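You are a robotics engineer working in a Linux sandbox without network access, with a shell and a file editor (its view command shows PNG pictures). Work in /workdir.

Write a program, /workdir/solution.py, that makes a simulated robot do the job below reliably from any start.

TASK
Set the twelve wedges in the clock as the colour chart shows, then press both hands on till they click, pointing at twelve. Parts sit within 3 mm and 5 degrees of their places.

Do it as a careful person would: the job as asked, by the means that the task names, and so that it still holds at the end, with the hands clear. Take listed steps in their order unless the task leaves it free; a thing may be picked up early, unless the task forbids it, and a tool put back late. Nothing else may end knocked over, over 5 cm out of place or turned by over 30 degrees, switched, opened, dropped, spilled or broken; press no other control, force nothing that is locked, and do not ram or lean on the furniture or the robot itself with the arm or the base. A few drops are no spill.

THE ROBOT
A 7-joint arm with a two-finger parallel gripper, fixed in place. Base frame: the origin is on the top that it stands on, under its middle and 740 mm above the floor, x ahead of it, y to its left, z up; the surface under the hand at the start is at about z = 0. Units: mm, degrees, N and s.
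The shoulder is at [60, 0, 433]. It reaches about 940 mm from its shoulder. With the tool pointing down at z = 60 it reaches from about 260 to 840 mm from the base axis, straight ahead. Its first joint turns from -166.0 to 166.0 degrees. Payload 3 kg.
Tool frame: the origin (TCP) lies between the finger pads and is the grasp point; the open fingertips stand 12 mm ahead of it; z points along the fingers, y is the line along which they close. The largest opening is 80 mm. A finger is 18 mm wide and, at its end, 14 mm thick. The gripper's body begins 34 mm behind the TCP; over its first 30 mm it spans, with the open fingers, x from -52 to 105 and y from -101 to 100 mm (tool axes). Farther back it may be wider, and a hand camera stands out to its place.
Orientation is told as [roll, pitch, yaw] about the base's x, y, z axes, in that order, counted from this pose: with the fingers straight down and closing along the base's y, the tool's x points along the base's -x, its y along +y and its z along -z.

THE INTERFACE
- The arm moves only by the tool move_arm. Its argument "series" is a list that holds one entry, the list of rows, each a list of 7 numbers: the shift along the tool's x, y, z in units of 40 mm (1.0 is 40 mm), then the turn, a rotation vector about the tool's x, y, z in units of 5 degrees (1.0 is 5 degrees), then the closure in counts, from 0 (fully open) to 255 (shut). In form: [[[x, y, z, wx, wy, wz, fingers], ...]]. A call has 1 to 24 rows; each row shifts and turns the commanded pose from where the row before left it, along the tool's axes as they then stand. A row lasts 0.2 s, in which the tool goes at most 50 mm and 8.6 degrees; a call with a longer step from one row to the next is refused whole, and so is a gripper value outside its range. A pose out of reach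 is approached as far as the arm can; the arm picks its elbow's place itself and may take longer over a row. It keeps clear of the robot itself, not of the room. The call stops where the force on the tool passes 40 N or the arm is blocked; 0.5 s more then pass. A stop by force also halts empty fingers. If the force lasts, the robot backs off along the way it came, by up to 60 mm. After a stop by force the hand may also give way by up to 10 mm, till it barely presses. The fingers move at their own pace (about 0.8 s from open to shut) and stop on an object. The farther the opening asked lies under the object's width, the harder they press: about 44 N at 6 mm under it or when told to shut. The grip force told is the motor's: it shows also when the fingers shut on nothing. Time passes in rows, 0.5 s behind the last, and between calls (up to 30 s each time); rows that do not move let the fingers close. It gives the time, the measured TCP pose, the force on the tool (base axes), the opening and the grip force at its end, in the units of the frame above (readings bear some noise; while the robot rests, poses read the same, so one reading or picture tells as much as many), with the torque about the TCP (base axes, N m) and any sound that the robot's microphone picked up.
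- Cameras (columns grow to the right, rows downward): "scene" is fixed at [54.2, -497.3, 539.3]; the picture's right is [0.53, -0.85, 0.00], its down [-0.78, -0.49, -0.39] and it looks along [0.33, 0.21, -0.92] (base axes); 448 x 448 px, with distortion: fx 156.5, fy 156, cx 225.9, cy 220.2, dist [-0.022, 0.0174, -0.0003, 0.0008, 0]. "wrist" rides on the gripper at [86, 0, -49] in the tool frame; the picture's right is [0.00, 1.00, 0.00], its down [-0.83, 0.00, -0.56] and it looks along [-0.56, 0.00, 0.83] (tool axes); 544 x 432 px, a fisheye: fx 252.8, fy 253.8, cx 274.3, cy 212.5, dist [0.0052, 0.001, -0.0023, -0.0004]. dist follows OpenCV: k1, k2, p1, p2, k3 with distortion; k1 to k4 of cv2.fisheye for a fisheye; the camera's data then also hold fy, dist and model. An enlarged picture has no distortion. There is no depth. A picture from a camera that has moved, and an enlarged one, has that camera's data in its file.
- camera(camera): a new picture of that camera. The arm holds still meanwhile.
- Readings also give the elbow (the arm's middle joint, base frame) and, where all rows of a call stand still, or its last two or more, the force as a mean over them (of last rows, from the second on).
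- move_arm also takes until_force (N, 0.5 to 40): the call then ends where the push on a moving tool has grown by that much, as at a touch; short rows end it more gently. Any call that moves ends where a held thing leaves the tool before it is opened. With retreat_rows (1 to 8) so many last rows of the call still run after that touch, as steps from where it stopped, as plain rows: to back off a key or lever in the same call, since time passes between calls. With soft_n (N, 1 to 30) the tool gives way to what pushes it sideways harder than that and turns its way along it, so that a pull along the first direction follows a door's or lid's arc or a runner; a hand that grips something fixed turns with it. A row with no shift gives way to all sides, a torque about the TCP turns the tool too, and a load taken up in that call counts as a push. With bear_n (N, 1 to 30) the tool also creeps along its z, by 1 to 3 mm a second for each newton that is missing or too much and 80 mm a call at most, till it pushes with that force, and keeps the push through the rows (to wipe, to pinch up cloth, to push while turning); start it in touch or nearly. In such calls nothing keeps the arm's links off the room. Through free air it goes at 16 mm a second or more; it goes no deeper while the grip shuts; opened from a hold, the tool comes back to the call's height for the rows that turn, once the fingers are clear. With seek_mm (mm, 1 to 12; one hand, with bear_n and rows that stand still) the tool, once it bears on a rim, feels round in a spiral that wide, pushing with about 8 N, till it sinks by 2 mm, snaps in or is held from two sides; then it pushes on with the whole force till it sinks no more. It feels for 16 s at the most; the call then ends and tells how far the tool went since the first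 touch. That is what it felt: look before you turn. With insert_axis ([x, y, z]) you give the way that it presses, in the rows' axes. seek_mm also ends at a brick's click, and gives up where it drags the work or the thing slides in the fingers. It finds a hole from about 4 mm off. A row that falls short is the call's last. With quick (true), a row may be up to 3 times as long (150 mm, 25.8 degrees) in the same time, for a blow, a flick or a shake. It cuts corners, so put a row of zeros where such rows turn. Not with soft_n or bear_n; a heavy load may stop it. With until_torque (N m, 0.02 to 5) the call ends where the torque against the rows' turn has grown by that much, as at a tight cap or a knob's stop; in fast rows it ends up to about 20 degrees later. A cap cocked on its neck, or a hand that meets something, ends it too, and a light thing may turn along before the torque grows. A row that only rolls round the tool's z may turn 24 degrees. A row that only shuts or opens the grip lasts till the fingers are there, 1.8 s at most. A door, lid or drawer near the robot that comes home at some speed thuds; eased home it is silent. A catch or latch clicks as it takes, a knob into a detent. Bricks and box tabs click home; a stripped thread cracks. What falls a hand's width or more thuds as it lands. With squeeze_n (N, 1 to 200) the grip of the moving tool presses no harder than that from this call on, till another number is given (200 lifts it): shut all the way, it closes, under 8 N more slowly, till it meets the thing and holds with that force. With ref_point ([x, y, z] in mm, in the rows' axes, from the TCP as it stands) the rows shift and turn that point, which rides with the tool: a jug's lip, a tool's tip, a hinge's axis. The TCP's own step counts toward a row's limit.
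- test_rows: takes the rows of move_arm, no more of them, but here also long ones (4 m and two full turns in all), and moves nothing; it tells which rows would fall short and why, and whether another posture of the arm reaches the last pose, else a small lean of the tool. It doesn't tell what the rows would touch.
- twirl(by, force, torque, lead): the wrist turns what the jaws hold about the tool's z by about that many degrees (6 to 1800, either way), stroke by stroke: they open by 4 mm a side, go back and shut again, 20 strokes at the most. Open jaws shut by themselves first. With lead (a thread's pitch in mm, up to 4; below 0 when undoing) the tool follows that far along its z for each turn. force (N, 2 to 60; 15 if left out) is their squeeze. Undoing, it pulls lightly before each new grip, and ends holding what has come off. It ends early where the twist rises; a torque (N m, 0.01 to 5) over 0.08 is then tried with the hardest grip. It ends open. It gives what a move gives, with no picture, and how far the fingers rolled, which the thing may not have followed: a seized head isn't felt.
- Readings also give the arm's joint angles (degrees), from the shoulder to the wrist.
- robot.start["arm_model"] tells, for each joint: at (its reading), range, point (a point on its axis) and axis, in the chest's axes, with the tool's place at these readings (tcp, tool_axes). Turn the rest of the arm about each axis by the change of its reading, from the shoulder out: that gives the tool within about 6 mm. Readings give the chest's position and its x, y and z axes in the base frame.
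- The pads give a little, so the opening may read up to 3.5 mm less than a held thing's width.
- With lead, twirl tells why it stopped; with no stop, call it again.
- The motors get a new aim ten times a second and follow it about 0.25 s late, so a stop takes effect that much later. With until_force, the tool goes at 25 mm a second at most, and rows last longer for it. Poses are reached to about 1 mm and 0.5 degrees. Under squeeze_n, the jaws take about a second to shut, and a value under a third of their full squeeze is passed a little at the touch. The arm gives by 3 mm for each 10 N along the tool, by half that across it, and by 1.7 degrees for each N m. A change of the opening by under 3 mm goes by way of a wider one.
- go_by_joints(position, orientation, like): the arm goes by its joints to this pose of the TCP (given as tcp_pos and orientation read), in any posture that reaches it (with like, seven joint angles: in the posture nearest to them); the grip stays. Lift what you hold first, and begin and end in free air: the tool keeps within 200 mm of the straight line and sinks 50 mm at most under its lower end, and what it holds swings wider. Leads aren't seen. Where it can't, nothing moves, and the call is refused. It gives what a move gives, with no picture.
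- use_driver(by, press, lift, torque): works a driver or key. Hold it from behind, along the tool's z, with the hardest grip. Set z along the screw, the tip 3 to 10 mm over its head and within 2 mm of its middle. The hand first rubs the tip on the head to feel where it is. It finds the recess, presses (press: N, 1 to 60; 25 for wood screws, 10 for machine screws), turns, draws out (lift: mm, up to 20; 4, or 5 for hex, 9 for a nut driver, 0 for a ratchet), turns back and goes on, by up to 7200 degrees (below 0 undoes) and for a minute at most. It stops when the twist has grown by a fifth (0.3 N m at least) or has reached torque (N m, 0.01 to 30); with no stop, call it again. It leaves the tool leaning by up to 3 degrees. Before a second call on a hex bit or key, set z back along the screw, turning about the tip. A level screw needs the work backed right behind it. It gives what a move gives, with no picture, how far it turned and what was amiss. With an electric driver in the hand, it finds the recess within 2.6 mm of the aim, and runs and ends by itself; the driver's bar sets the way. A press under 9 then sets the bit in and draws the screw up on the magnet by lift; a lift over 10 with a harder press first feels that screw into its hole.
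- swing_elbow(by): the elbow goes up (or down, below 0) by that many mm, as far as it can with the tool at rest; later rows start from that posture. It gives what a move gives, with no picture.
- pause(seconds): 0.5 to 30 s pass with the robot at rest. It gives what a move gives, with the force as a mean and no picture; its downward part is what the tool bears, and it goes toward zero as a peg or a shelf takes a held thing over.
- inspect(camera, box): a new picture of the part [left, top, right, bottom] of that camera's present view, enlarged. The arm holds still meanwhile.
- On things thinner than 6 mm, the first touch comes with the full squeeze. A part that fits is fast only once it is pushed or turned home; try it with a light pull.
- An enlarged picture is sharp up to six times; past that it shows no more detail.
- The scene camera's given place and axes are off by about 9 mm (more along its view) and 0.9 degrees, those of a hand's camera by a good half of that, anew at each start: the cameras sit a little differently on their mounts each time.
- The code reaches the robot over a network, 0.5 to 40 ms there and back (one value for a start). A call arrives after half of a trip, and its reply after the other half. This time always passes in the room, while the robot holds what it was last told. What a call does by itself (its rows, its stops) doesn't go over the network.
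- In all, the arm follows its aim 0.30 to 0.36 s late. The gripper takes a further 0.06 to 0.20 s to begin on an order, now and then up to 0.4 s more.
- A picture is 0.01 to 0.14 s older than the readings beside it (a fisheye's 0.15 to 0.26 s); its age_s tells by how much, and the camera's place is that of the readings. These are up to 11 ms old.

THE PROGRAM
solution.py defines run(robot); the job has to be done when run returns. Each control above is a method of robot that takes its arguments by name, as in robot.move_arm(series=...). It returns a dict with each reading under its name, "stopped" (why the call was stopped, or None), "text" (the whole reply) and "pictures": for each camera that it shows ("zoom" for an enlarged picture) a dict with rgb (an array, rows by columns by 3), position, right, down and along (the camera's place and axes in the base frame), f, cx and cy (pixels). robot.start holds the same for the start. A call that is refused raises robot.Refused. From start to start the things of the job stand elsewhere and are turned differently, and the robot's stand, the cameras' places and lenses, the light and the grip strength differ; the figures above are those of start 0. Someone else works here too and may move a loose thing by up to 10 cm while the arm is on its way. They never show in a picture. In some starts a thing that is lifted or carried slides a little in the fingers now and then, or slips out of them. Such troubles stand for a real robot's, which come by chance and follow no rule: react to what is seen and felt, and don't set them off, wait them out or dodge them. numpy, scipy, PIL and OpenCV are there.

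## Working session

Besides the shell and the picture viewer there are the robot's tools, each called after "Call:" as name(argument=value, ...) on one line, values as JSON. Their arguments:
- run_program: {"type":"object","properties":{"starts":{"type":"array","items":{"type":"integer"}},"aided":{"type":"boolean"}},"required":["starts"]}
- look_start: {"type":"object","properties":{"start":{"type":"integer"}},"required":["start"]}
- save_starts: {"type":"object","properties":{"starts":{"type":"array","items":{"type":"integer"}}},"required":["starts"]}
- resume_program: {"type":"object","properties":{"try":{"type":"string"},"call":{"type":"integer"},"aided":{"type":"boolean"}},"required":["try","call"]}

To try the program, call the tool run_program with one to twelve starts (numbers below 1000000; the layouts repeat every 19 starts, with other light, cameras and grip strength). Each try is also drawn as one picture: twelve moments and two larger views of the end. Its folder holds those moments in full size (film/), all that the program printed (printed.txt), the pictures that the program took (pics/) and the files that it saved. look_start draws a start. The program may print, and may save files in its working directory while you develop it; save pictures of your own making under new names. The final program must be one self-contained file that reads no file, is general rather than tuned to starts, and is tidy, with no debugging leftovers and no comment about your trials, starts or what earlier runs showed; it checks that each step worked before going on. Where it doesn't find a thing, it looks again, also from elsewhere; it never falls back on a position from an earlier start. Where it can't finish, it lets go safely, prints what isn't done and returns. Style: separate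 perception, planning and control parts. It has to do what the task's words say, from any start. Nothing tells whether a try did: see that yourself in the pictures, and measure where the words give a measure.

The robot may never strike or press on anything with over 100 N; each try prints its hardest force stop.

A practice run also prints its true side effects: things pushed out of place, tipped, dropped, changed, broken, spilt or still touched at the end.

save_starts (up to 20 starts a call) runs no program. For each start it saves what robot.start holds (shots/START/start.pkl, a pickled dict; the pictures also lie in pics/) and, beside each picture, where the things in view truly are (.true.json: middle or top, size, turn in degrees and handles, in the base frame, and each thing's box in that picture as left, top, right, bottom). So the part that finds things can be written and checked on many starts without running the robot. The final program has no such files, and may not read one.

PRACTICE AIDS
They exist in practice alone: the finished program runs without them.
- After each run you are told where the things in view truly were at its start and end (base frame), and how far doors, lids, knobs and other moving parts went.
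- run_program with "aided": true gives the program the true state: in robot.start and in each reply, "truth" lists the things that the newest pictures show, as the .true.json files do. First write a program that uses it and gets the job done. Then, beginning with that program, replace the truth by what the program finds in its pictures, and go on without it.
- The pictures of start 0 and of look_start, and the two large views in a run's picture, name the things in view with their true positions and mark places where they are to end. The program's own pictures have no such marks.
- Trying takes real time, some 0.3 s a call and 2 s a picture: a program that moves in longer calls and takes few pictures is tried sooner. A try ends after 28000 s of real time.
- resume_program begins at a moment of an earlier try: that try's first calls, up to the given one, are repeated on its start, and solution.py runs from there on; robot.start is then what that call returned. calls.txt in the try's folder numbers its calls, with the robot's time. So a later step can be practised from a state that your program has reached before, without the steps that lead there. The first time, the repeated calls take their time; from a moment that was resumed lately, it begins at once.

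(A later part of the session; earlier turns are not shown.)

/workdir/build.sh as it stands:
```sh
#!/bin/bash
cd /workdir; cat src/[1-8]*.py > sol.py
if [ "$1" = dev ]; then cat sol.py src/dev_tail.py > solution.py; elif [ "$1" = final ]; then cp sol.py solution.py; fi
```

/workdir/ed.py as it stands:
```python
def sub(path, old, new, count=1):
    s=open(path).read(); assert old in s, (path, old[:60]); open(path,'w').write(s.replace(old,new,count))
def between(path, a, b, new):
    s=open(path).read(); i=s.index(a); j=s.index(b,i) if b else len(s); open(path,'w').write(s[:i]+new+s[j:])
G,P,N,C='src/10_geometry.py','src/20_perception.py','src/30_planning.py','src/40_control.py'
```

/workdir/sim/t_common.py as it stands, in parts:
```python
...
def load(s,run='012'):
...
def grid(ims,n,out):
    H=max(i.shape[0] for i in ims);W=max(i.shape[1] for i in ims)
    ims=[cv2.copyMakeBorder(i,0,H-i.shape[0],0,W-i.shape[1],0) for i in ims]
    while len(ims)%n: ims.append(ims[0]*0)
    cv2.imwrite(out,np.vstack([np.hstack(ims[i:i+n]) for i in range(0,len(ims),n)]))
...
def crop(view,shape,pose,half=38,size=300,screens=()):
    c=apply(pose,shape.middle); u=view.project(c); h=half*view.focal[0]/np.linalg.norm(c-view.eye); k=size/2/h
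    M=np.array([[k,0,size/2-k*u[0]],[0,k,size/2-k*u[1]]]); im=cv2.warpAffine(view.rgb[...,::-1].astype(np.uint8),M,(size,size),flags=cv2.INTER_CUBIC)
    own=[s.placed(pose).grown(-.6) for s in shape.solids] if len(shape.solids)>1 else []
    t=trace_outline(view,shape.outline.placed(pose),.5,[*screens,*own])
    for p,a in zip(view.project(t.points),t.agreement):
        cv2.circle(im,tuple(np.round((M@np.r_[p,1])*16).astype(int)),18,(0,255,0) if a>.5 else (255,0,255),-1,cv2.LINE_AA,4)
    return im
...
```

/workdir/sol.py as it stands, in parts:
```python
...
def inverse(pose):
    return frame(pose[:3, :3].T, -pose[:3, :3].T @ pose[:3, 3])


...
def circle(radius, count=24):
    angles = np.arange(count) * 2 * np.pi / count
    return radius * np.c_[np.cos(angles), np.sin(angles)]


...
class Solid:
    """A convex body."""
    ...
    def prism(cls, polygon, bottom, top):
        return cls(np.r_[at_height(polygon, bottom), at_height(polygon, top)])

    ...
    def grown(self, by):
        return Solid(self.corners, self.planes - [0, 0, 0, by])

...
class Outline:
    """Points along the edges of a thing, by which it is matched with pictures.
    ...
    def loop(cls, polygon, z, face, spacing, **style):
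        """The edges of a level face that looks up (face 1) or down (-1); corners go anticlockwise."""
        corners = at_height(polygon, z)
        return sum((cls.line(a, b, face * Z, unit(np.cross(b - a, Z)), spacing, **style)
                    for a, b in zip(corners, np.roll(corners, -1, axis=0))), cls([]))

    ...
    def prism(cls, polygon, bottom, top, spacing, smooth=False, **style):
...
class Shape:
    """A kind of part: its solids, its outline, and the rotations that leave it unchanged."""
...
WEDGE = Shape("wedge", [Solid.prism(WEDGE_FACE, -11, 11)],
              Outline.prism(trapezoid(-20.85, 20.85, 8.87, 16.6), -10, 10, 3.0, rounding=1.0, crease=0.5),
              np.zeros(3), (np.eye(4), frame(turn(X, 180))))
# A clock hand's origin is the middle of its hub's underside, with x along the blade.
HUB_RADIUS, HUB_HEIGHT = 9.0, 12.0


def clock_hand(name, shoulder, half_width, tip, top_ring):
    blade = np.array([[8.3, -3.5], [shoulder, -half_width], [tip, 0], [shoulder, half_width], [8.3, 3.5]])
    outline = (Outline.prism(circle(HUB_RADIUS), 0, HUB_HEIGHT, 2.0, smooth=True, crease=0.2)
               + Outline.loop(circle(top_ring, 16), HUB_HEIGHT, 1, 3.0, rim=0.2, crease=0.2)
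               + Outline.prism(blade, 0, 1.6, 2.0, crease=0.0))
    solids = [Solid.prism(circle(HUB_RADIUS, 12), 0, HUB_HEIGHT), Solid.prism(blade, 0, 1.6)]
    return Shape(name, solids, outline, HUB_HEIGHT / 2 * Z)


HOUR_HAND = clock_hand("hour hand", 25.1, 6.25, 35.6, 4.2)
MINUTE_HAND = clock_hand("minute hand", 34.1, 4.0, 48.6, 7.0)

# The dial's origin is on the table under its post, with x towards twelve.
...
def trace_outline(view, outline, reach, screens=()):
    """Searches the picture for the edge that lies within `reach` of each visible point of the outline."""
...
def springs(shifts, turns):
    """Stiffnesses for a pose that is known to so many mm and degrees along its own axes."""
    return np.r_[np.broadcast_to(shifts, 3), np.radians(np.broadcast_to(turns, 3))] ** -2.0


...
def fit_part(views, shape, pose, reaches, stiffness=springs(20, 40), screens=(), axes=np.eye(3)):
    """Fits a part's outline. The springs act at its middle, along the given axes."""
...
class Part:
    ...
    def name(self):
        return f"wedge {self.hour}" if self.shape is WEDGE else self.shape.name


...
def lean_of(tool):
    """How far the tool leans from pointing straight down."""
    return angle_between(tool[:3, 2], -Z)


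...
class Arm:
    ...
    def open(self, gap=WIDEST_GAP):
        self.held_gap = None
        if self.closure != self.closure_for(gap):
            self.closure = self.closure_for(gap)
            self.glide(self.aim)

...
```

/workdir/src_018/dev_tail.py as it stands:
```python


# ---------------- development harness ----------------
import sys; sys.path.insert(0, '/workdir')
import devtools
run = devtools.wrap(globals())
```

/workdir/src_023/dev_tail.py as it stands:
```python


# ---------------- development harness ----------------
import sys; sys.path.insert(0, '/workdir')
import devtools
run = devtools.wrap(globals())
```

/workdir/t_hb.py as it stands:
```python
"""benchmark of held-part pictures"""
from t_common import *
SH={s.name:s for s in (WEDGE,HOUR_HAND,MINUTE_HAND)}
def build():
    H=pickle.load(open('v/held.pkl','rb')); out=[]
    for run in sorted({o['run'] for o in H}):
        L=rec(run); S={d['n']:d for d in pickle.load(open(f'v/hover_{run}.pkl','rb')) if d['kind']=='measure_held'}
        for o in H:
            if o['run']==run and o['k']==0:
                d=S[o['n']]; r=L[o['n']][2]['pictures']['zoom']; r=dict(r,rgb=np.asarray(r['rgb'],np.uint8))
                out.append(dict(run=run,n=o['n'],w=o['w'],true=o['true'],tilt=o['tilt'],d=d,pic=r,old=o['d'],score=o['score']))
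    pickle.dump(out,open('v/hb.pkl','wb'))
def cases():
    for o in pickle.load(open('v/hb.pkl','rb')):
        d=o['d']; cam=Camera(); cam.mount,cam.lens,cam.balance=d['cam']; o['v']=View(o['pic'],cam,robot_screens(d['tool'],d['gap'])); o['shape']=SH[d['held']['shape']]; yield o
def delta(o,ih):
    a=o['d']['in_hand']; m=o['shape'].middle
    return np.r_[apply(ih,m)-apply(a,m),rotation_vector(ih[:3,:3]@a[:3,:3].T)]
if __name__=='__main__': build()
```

```bash
cd /workdir && cat > t_x.py <<'EOF'
from t_hb import *
import sys
C=list(cases()); print(len(C))
from collections import Counter
print(Counter((o['shape'].name,o['w']) for o in C))
for i,o in enumerate(C):
    if o['shape'] is not WEDGE:
        d=o['d']; 
        f0=fit_part([o['v']],o['shape'],d['tool']@d['in_hand'],(3,2,1.2,.8,.5),springs((.25,.3,6),(d['skew'],.7,d['skew'])),axes=d['tool'][:3,:3])
        blade=np.degrees(np.arctan2(d['in_hand'][1,0],d['in_hand'][0,0]))
        print(i,o['run'][4:],o['n'],o['shape'].name[:4],'blade %.0f'%blade,'lean %.0f'%lean_of(d['tool']),'true',o['true'].round(1),'base %.2f %.0f'%(f0.score,f0.count),delta(o,inverse(d['tool'])@f0.pose).round(1),'old',o['old'].round(1),o['score'])
EOF
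./build.sh && python t_x.py
```

```text
196
Counter({('wedge', 44): 138, ('minute hand', 18): 14, ('hour hand', 18): 11, ('wedge', 31): 10, ('wedge', 33): 5, ('wedge', 34): 4, ('wedge', 36): 3, ('wedge', 30): 3, ('wedge', 35): 3, ('wedge', 28): 2, ('wedge', 29): 2, ('wedge', 27): 1})
13 start39 451 hour blade -15 lean 0 true [1.  0.5 0.3] base 0.90 48 [-0.   0.  -0.1  0.   0.1  0.1] old [-0.   0.  -0.1  0.   0.1  0.1] 0.9
14 start39 468 minu blade 180 lean 8 true [-0.4 -0.2 -0.6] base 0.84 32 [ 0.  -0.   0.1  0.  -0.1  0.1] old [-0.  -0.   0.2  0.  -0.1  0.1] 0.84
28 start40 466 hour blade 165 lean 7 true [-0.   0.7  0.1] base 0.63 30 [-0.  -0.  -0.5  0.  -0.   0.1] old [-4.  -0.   2.6  0.  -2.6  0.2] 0.73
29 start40 505 minu blade -15 lean 7 true [ 0.8 -2.4 -0.2] base 0.78 61 [-0.   0.1 -0.3 -0.1 -0.1  0.4] old [-2.9 -0.   1.5  0.1 -3.9 -0.3] 0.85
42 start42 451 hour blade -16 lean 23 true [ 0.6 -1.5 -0.5] base 0.69 39 [-0.  -0.  -1.1  0.1  0.1 -0.1] old [-1.4 -0.1 -0.7 -0.2 -2.8 -2.4] 0.92
43 start42 469 minu blade -30 lean 0 true [-0.2 -0.6 -1.1] base 0.84 58 [-0.   0.1 -1.5 -0.3 -0.1  0.5] old [-3.3  0.   1.1 -0.4 -0.6  0. ] 0.89
67 start45 420 hour blade 30 lean 0 true [ 0.5 -0.1 -0. ] base 0.87 48 [-0.   0.1  0.1 -0.1  0.   0.3] old [ 0.   0.1  0.1 -0.2  0.   0.3] 0.87
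68 start45 440 minu blade 75 lean 8 true [0.8 0.7 0.2] base 0.86 54 [ 0.   0.  -0.7  0.1 -0.  -0.1] old [ 0.   0.  -0.6  0.1 -0.  -0.1] 0.86
82 start46 523 hour blade -17 lean 8 true [ 0.3  0.5 -2.1] base 0.49 41 [-0.  -0.  -1.1 -0.5  0.   0.4] old [ 2.8  0.3 -2.3 -6.7  9.3 -3.6] 0.83
83 start46 547 hour blade 180 lean 0 true [-0.2 -1.  -0. ] base 0.80 32 [-0.   0.1 -0.1 -0.   0.  -0.2] old [ 0.   0.1 -0.1 -0.   0.  -0.2] 0.8
84 start46 565 minu blade 0 lean 0 true [-0.2  0.9 -0.1] base 0.82 60 [-0.  -0.  -0.2  0.  -0.  -0.1] old [-2.9  0.1  1.7 -0.2 -3.5  0. ] 0.87
99 start47 499 hour blade 180 lean 0 true [ 0.2  1.2 -0.2] base 0.76 32 [-0.   0.1 -0.1 -0.1  0.  -0.3] old [ 0.   0.1 -0.1 -0.1  0.  -0.3] 0.76
100 start47 518 minu blade 15 lean 0 true [ 0.7  0.4 -0.5] base 0.78 61 [-0.  -0.1 -1.4  0.2 -0.1 -0.7] old [-3.9 -0.   0.7  0.2 -7.   0.6] 0.88
101 start47 558 minu blade 0 lean 0 true [ 0.7  0.5 -0.1] base 0.79 60 [-0.   0.  -0.4 -0.  -0.   0.2] old [-4.7  0.   2.7 -0.1 -4.3  0. ] 0.87
102 start47 598 minu blade 0 lean 0 true [-0.   0.   0.1] base 0.79 60 [-0.  -0.  -0.2  0.  -0.  -0.3] old [-3.7 -0.   2.3  0.  -2.3 -0.2] 0.87
103 start47 638 minu blade 0 lean 0 true [ 0.2  1.1 -0.3] base 0.82 60 [-0.  -0.1 -0.   0.  -0.  -0.4] old [-3.2 -0.   2.   0.1 -3.8 -0.4] 0.87
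104 start47 678 minu blade 0 lean 0 true [ 0.4  0.1 -0.5] base 0.81 60 [-0.  -0.1 -0.   0.1 -0.  -0.6] old [-2.9 -0.   1.8  0.2 -4.4 -0.7] 0.87
121 start48 619 hour blade 30 lean 0 true [ 0.4  0.9 -0.3] base 0.84 47 [-0.  -0.   0.4  0.  -0.  -0.2] old [-0.  -0.   0.4  0.  -0.  -0.2] 0.84
122 start48 637 minu blade 0 lean 0 true [ 0.6  0.4 -0.3] base 0.78 60 [-0.  -0.  -0.3  0.   0.  -0.2] old [-4.   0.   2.4 -0.1 -2.5  0.2] 0.87
123 start48 677 minu blade 0 lean 0 true [ 0.5  0.4 -1.3] base 0.81 60 [-0.   0.  -0.3  0.   0.   0. ] old [-2.3 -0.   1.3  0.  -0.4  0.4] 0.87
137 start49 437 hour blade -165 lean 0 true [ 0.  -0.8 -0.6] base 0.69 26 [-0.  -0.  -0.7 -0.   0.   0. ] old [-0.  -0.1 -1.1  0.6 -0.1  3.8] 0.75
138 start49 455 minu blade 105 lean 15 true [ 0.4  0.3 -0.1] base 0.85 40 [ 0.  -0.  -0.5 -0.   0.  -0. ] old [ 0.  -0.  -0.5 -0.   0.  -0. ] 0.85
181 start52 549 hour blade -60 lean 0 true [-0.8  0.1 -0.5] base 0.85 41 [-0.  -0.  -0.5 -0.  -0.   0. ] old [-0.  -0.  -0.5 -0.  -0.   0. ] 0.85
182 start52 566 minu blade 0 lean 0 true [ 0.2  1.1 -0.3] base 0.87 60 [ 0.  -0.1  0.4  0.1  0.  -0.7] old [ 0.  -0.1  0.4  0.1  0.  -0.7] 0.87
195 start55 465 hour blade -165 lean 7 true [ 0.  -0.2 -0.4] base 0.65 28 [-0.  -0.  -0.2 -0.  -0.  -0. ] old [-0.  -0.   0.  -2.7  0.  20.9] 0.72
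```

```bash
cd /workdir && cat > t_y.py <<'EOF'
from t_hb import *
import sys
C=list(cases()); ims=[]
for i in map(int,sys.argv[1:]):
    o=C[i]; d=o['d']
    f0=fit_part([o['v']],o['shape'],d['tool']@d['in_hand'],(3,2,1.2,.8,.5),springs((.25,.3,6),(d['skew'],.7,d['skew'])),axes=d['tool'][:3,:3])
    v=o['v']; keep=v.rgb; v.rgb=255*(keep/255)**.6
    im=crop(v,o['shape'],f0.pose,half=30,size=480); v.rgb=keep
    cv2.putText(im,f'{i} {f0.score:.2f}',(5,20),0,.6,(0,255,255),2); ims.append(im)
grid(ims,3,'v/a.png')
EOF
python t_y.py 100 101 42 82 195 28
```

```text
(no output)
```

View /workdir/v/a.png

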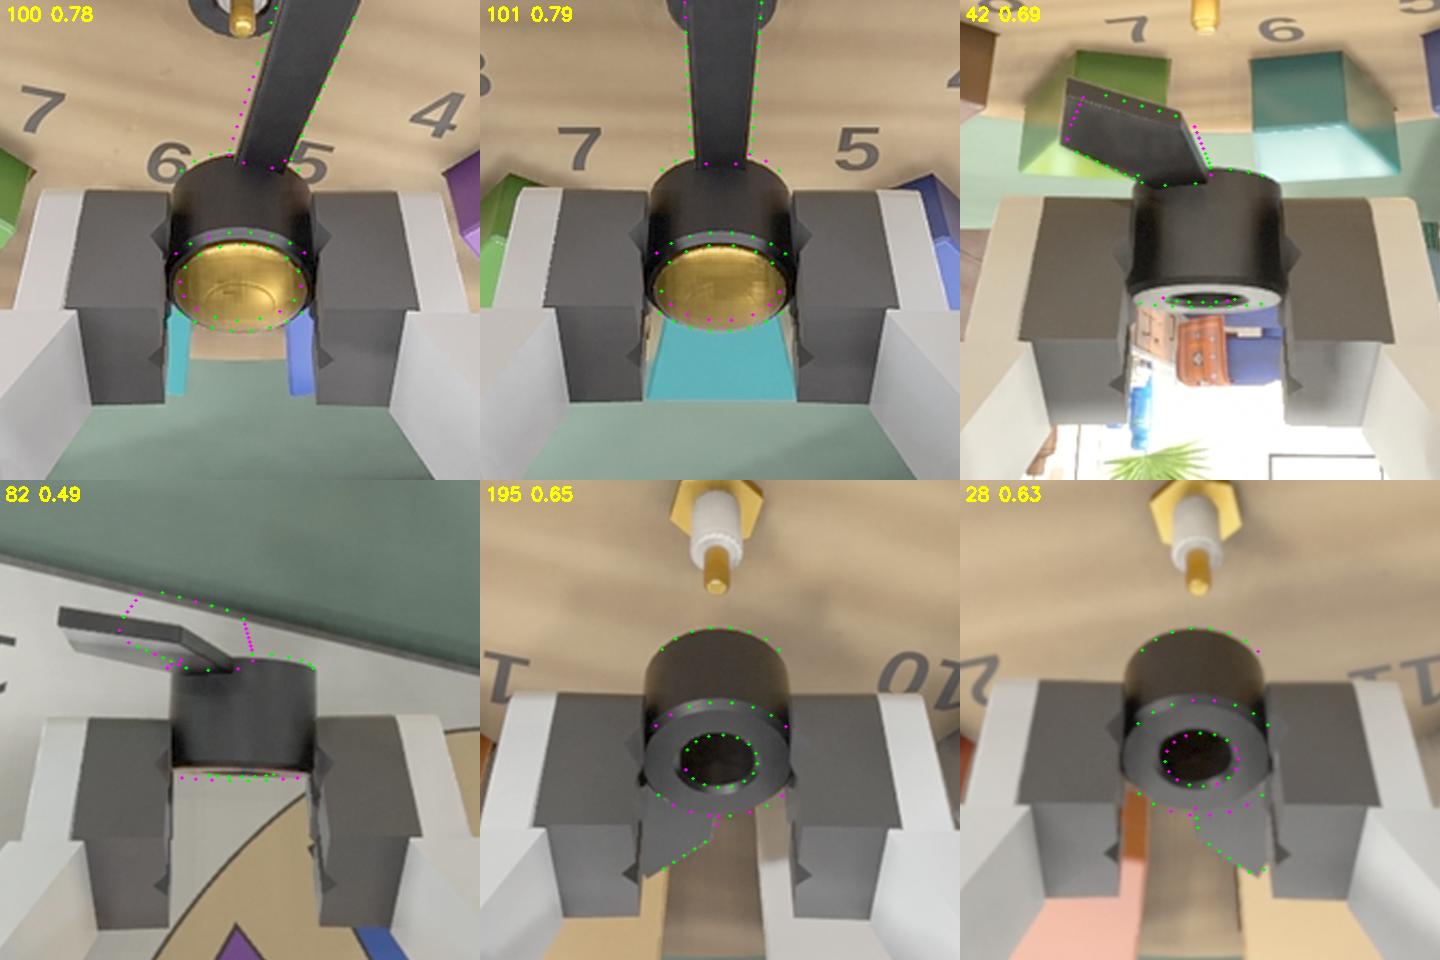

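```bash
cd /workdir && cat > t_y.py <<'EOF'
from t_hb import *
import sys
C=[o for i,o in enumerate(cases()) if o['shape'] is not WEDGE and i not in (82,)]
def make(p):
    root,sh,hw,tip,z0,z1,R,H,ring,rz=p
    blade = np.array([[8.3, -root], [sh, -hw], [tip, 0], [sh, hw], [8.3, root]])
    outline = (Outline.prism(circle(R), 0, H, 2.0, smooth=True, crease=0.2)
               + Outline.loop(circle(ring, 16), rz, 1, 3.0, rim=0.2, crease=0.2)
               + Outline.prism(blade, z0, z1, 2.0, crease=0.0))
    return Shape('h',[Solid.prism(circle(R, 12), 0, H), Solid.prism(blade, z0, z1)],outline,6*Z)
def cost(p,cs):
    s=make(p); t=0
    for o in cs:
        d=o['d']; f=fit_part([o['v']],s,d['tool']@d['in_hand'],(1.2,.8,.5),springs((.25,.3,6),(d['skew'],.7,d['skew'])),axes=d['tool'][:3,:3])
        placed=s.outline.placed(f.pose); tr=trace_outline(o['v'],placed,.7,[x.placed(f.pose).grown(-.6) for x in s.solids])
        t+=(tr.weight*tr.contrast/(1+(tr.gap/.25)**2)).sum()/tr.weight.sum()
    return t/len(cs)
for sh,p in ((MINUTE_HAND,[3.5,34.1,4,48.6,0,1.6,9,12,7,12]),(HOUR_HAND,[3.5,25.1,6.25,35.6,0,1.6,9,12,4.2,12])):
    cs=[o for o in C if o['shape'] is sh]; p=np.array(p,float); best=cost(p,cs); print(sh.name,best)
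    for step in (.4,.2,.1):
        for rep in range(2):
            for k in range(len(p)):
                for sg in (1,-1):
                    while True:
                        q=p.copy(); q[k]+=sg*step; c=cost(q,cs)
                        if c>best+1e-3: p,best=q,c
                        else: break
        print(step,p,round(best,3),flush=True)
EOF
time python t_y.py
```

```text
minute hand 0.5850266804273737
0.4 [ 3.1 34.5  4.  48.6  0.   1.2  8.6 12.   7.  12. ] 0.72
0.2 [ 3.1 34.5  4.  48.6  0.   1.4  8.6 12.   7.  12. ] 0.721
0.1 [ 3.  34.4  4.  48.6  0.   1.6  8.6 12.   7.  12. ] 0.736
hour hand 0.5178763399737318
0.4 [ 3.1  25.1   6.25 35.6   0.    2.    8.6  12.    4.2  12.  ] 0.62
0.2 [ 3.1  24.9   6.25 35.6   0.    2.2   8.6  12.2   4.2  11.8 ] 0.629
0.1 [ 2.9  25.    6.25 35.6   0.    2.2   8.5  12.2   4.2  11.8 ] 0.639
real	0m38.979s
user	0m38.114s
sys	0m0.750s
```

```bash
cd /workdir && python - <<'EOF'
import json,glob
t=json.load(open(glob.glob('shots/0/pics/*scene*.true.json')[0]))
for x in (t if isinstance(t,list) else t.get('things',t)):
    if 'hand' in x['name']: print(x)
EOF
cat t_survey.py; cat t_replay.py
```

```text
{'name': 'hour hand', 'centre': [371.0, 123.0, 14.0], 'size': [18.0, 45.0, 12.0], 'yaw': 125.0, 'tilt': 0, 'foot_top_z': [8.0, 20.0], 'box': [146, 136, 151, 146]}
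{'name': 'minute hand', 'centre': [373.0, -559.0, 15.0], 'size': [18.0, 58.0, 14.0], 'yaw': -151.0, 'tilt': 0, 'foot_top_z': [8.0, 23.0], 'box': [280, 213, 296, 219]}
from t_common import *
import sys,glob
COL={1:'orange',2:'red',3:'pink',4:'purple',5:'blue',6:'teal',7:'green',8:'brown',9:'black',10:'grey',11:'white',12:'yellow'}
def truth_of(run):
    T={}
    for name,k,r in rec(run):
        if isinstance(r,dict):
            for t in r.get('truth',[]): T[t['name']]=t
    return T
if __name__=='__main__':
  for run in sys.argv[1:]:
    d,s,P=state(run); T=truth_of(run)
    errs=[];bad=[]
    for p in s.loose+s.fitted:
        cands=[(np.linalg.norm(np.array(t['centre'])-p.middle),n) for n,t in T.items() if 'centre' in t and ('wedge' in n if p.shape is WEDGE else 'hand' in n)]
        e,n=min(cands)
        if p.shape is WEDGE:
            errs.append(e)
            if COL[p.hour] not in n: bad.append((p.hour,n))
        elif p.shape.name.split()[0] not in n: bad.append((p.name,n))
    W=[p for p in s.loose if p.shape is WEDGE]; hours=list(d['chart_colours'])
    C=np.array([[colour_gap(w.colours,d['chart_colours'][h]) for h in hours] for w in W])
    idx=[hours.index(w.hour) for w in W]
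    m=min((C[i,idx[j]]+C[j,idx[i]]-C[i,idx[i]]-C[j,idx[j]],W[i].hour,W[j].hour) for i in range(len(W)) for j in range(i))
    ch=[t for n,t in T.items() if 'chart' in n][0]; td=true_dial(T)
    tr=open(f'runs/{run}/trace.txt').read().split('\n')
    print(run,len(s.loose),'maxerr %.1f'%max(errs),'bad',bad,'swap margin %.3f %d/%d'%m,'minscore %.2f'%min(p.score for p in s.loose),'chart',(s.chart[:2,3]-ch['centre'][:2]).round(1),'dial',(s.dial-td)[:2,3].round(1),round((yaw_of(s.dial)-yaw_of(td)+180)%360-180,1),'exam',sum('>examine' in l for l in tr),'ref',sum('REFUSED' in l or 'FAILED' in l for l in tr),tr[-2][:17])
"""replays runs; dumps the job's state at each fit_held / check_seated to v/hover_RUN.pkl"""
from t_common import *
import sys
def pk(p): return dict(shape=p.shape.name,pose=p.pose,score=p.score,colour_costs=p.colour_costs,hour=p.hour,on_dial=p.on_dial)
for run in sys.argv[1:]:
    m=old_module(run); r=Replay(rec(run),10**6); j=m.Job(r); out=[]
    def snap(kind,**k):
        s=j.scene
        out.append(dict(k,kind=kind,n=r.n,table=s.table,chart=s.chart,dial=s.dial,boards=[b.corners for b in s.boards],clutter=[b.corners for b in s.clutter],loose=[pk(p) for p in s.loose],fitted=[pk(p) for p in s.fitted],
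          held=j.held and pk(j.held),in_hand=j.in_hand,skew=j.grip and j.grip.skew,posture=j.arm.posture,gap=j.arm.gap,tool=j.arm.tool,chart_colours=j.chart_colours,cam=(j.camera.mount,j.camera.lens,j.camera.balance)))
    def wrap(name):
        f=getattr(m.Job,name)
        def w(self,*a,**k):
            snap(name,**({'part':pk(a[0])} if name in('check_seated','still_there') else {})); return f(self,*a,**k)
        setattr(m.Job,name,w)
    for name in ('measure_held','check_seated','still_there','let_go','is_done'): wrap(name)
    try: j.work()
    except End as e: print(run,'ended at',e,'of',len(r.L))
    pickle.dump(out,open(f'v/hover_{run}.pkl','wb')); print(run,len(out),flush=True)
```

```bash
cd /workdir && cat > e9.py <<'EOF'
from ed import *
sub(G,'''def clock_hand(name, shoulder, half_width, tip, top_ring):
    blade = np.array([[8.3, -3.5], [shoulder, -half_width], [tip, 0], [shoulder, half_width], [8.3, 3.5]])
    outline = (Outline.prism(circle(HUB_RADIUS), 0, HUB_HEIGHT, 2.0, smooth=True, crease=0.2)
               + Outline.loop(circle(top_ring, 16), HUB_HEIGHT, 1, 3.0, rim=0.2, crease=0.2)
               + Outline.prism(blade, 0, 1.6, 2.0, crease=0.0))
    solids = [Solid.prism(circle(HUB_RADIUS, 12), 0, HUB_HEIGHT), Solid.prism(blade, 0, 1.6)]
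    return Shape(name, solids, outline, HUB_HEIGHT / 2 * Z)


HOUR_HAND = clock_hand("hour hand", 25.1, 6.25, 35.6, 4.2)
MINUTE_HAND = clock_hand("minute hand", 34.1, 4.0, 48.6, 7.0)
''','''def clock_hand(name, shoulder, half_width, tip, top_ring):
    blade = np.array([[8.3, -3.0], [shoulder, -half_width], [tip, 0], [shoulder, half_width], [8.3, 3.0]])
    outline = (Outline.prism(circle(HUB_RADIUS - HUB_BEVEL), 0, HUB_HEIGHT, 2.0, smooth=True, crease=0.2)
               + Outline.loop(circle(top_ring, 16), HUB_HEIGHT, 1, 3.0, rim=0.2, crease=0.2)
               + Outline.prism(blade, 0, BLADE_HEIGHT, 2.0, crease=0.0))
    solids = [Solid.prism(circle(HUB_RADIUS, 12), 0, HUB_HEIGHT), Solid.prism(blade, 0, BLADE_HEIGHT)]
    return Shape(name, solids, outline, HUB_HEIGHT / 2 * Z)


HOUR_HAND = clock_hand("hour hand", 25.0, 6.25, 35.6, 4.2)
MINUTE_HAND = clock_hand("minute hand", 34.4, 4.0, 48.6, 7.0)
''')
sub(G,'HUB_RADIUS, HUB_HEIGHT = 9.0, 12.0','HUB_RADIUS, HUB_HEIGHT, HUB_BEVEL, BLADE_HEIGHT = 9.0, 12.0, 0.4, 1.9')
EOF
python e9.py && ./build.sh && python t_x.py | cut -c1-130
```

```text
196
Counter({('wedge', 44): 138, ('minute hand', 18): 14, ('hour hand', 18): 11, ('wedge', 31): 10, ('wedge', 33): 5, ('wedge', 34): 4
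13 start39 451 hour blade -15 lean 0 true [1.  0.5 0.3] base 0.91 50 [-0.   0.1 -0.1 -0.   0.1  0.2] old [-0.   0.  -0.1  0.   0.1
14 start39 468 minu blade 180 lean 8 true [-0.4 -0.2 -0.6] base 0.85 30 [ 0.  -0.   0.3  0.  -0.   0.1] old [-0.  -0.   0.2  0.  -
28 start40 466 hour blade 165 lean 7 true [-0.   0.7  0.1] base 0.67 30 [-0.  -0.  -0.3  0.  -0.   0.1] old [-4.  -0.   2.6  0.  -
29 start40 505 minu blade -15 lean 7 true [ 0.8 -2.4 -0.2] base 0.85 59 [-0.   0.1 -0.1 -0.  -0.   0.4] old [-2.9 -0.   1.5  0.1 -
42 start42 451 hour blade -16 lean 23 true [ 0.6 -1.5 -0.5] base 0.73 39 [ 0.  -0.  -1.   0.  -0.1 -0. ] old [-1.4 -0.1 -0.7 -0.2 
43 start42 469 minu blade -30 lean 0 true [-0.2 -0.6 -1.1] base 0.79 59 [-0.   0.1 -0.9 -0.2 -0.1  0.3] old [-3.3  0.   1.1 -0.4 -
67 start45 420 hour blade 30 lean 0 true [ 0.5 -0.1 -0. ] base 0.91 49 [ 0.   0.1  0.1 -0.2  0.   0.2] old [ 0.   0.1  0.1 -0.2  0
68 start45 440 minu blade 75 lean 8 true [0.8 0.7 0.2] base 0.88 53 [-0.   0.  -0.4  0.1  0.  -0. ] old [ 0.   0.  -0.6  0.1 -0.  
82 start46 523 hour blade -17 lean 8 true [ 0.3  0.5 -2.1] base 0.55 42 [-0.   0.  -0.6 -2.  -0.   1.1] old [ 2.8  0.3 -2.3 -6.7  
83 start46 547 hour blade 180 lean 0 true [-0.2 -1.  -0. ] base 0.84 33 [ 0.   0.1  0.2 -0.1 -0.  -0.2] old [ 0.   0.1 -0.1 -0.   
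84 start46 565 minu blade 0 lean 0 true [-0.2  0.9 -0.1] base 0.88 58 [ 0.   0.1 -0.1 -0.  -0.1  0.1] old [-2.9  0.1  1.7 -0.2 -3.
99 start47 499 hour blade 180 lean 0 true [ 0.2  1.2 -0.2] base 0.82 32 [ 0.   0.1  0.2 -0.1  0.  -0.2] old [ 0.   0.1 -0.1 -0.1  
100 start47 518 minu blade 15 lean 0 true [ 0.7  0.4 -0.5] base 0.88 59 [-0.  -0.1 -1.6  0.1 -0.1 -0.8] old [-3.9 -0.   0.7  0.2 -
101 start47 558 minu blade 0 lean 0 true [ 0.7  0.5 -0.1] base 0.87 58 [-0.  -0.  -0.7 -0.   0.   0.2] old [-4.7  0.   2.7 -0.1 -4
102 start47 598 minu blade 0 lean 0 true [-0.   0.   0.1] base 0.87 58 [-0.   0.  -0.4  0.   0.  -0.3] old [-3.7 -0.   2.3  0.  -2
103 start47 638 minu blade 0 lean 0 true [ 0.2  1.1 -0.3] base 0.88 58 [-0.  -0.1 -0.2  0.1  0.  -0.4] old [-3.2 -0.   2.   0.1 -3
104 start47 678 minu blade 0 lean 0 true [ 0.4  0.1 -0.5] base 0.86 58 [-0.  -0.1 -0.3  0.1  0.  -0.6] old [-2.9 -0.   1.8  0.2 -4
121 start48 619 hour blade 30 lean 0 true [ 0.4  0.9 -0.3] base 0.85 48 [-0.  -0.   0.4  0.  -0.  -0.2] old [-0.  -0.   0.4  0.  -
122 start48 637 minu blade 0 lean 0 true [ 0.6  0.4 -0.3] base 0.87 58 [ 0.   0.1 -0.2 -0.  -0.1  0. ] old [-4.   0.   2.4 -0.1 -2
123 start48 677 minu blade 0 lean 0 true [ 0.5  0.4 -1.3] base 0.87 58 [ 0.   0.1 -0.2 -0.  -0.1  0.2] old [-2.3 -0.   1.3  0.  -0
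137 start49 437 hour blade -165 lean 0 true [ 0.  -0.8 -0.6] base 0.69 26 [-0.  -0.  -0.7  0.   0.  -0. ] old [-0.  -0.1 -1.1  0.6
138 start49 455 minu blade 105 lean 15 true [ 0.4  0.3 -0.1] base 0.84 38 [ 0.  -0.  -0.4 -0.  -0.   0. ] old [ 0.  -0.  -0.5 -0. 
181 start52 549 hour blade -60 lean 0 true [-0.8  0.1 -0.5] base 0.88 41 [ 0.  -0.  -0.6 -0.1 -0.   0.1] old [-0.  -0.  -0.5 -0.  
182 start52 566 minu blade 0 lean 0 true [ 0.2  1.1 -0.3] base 0.91 59 [ 0.  -0.2  0.3  0.2  0.  -0.6] old [ 0.  -0.1  0.4  0.1  0
195 start55 465 hour blade -165 lean 7 true [ 0.  -0.2 -0.4] base 0.66 29 [-0. -0.  0.  0. -0. -0.] old [-0.  -0.   0.  -2.7  0.  
```

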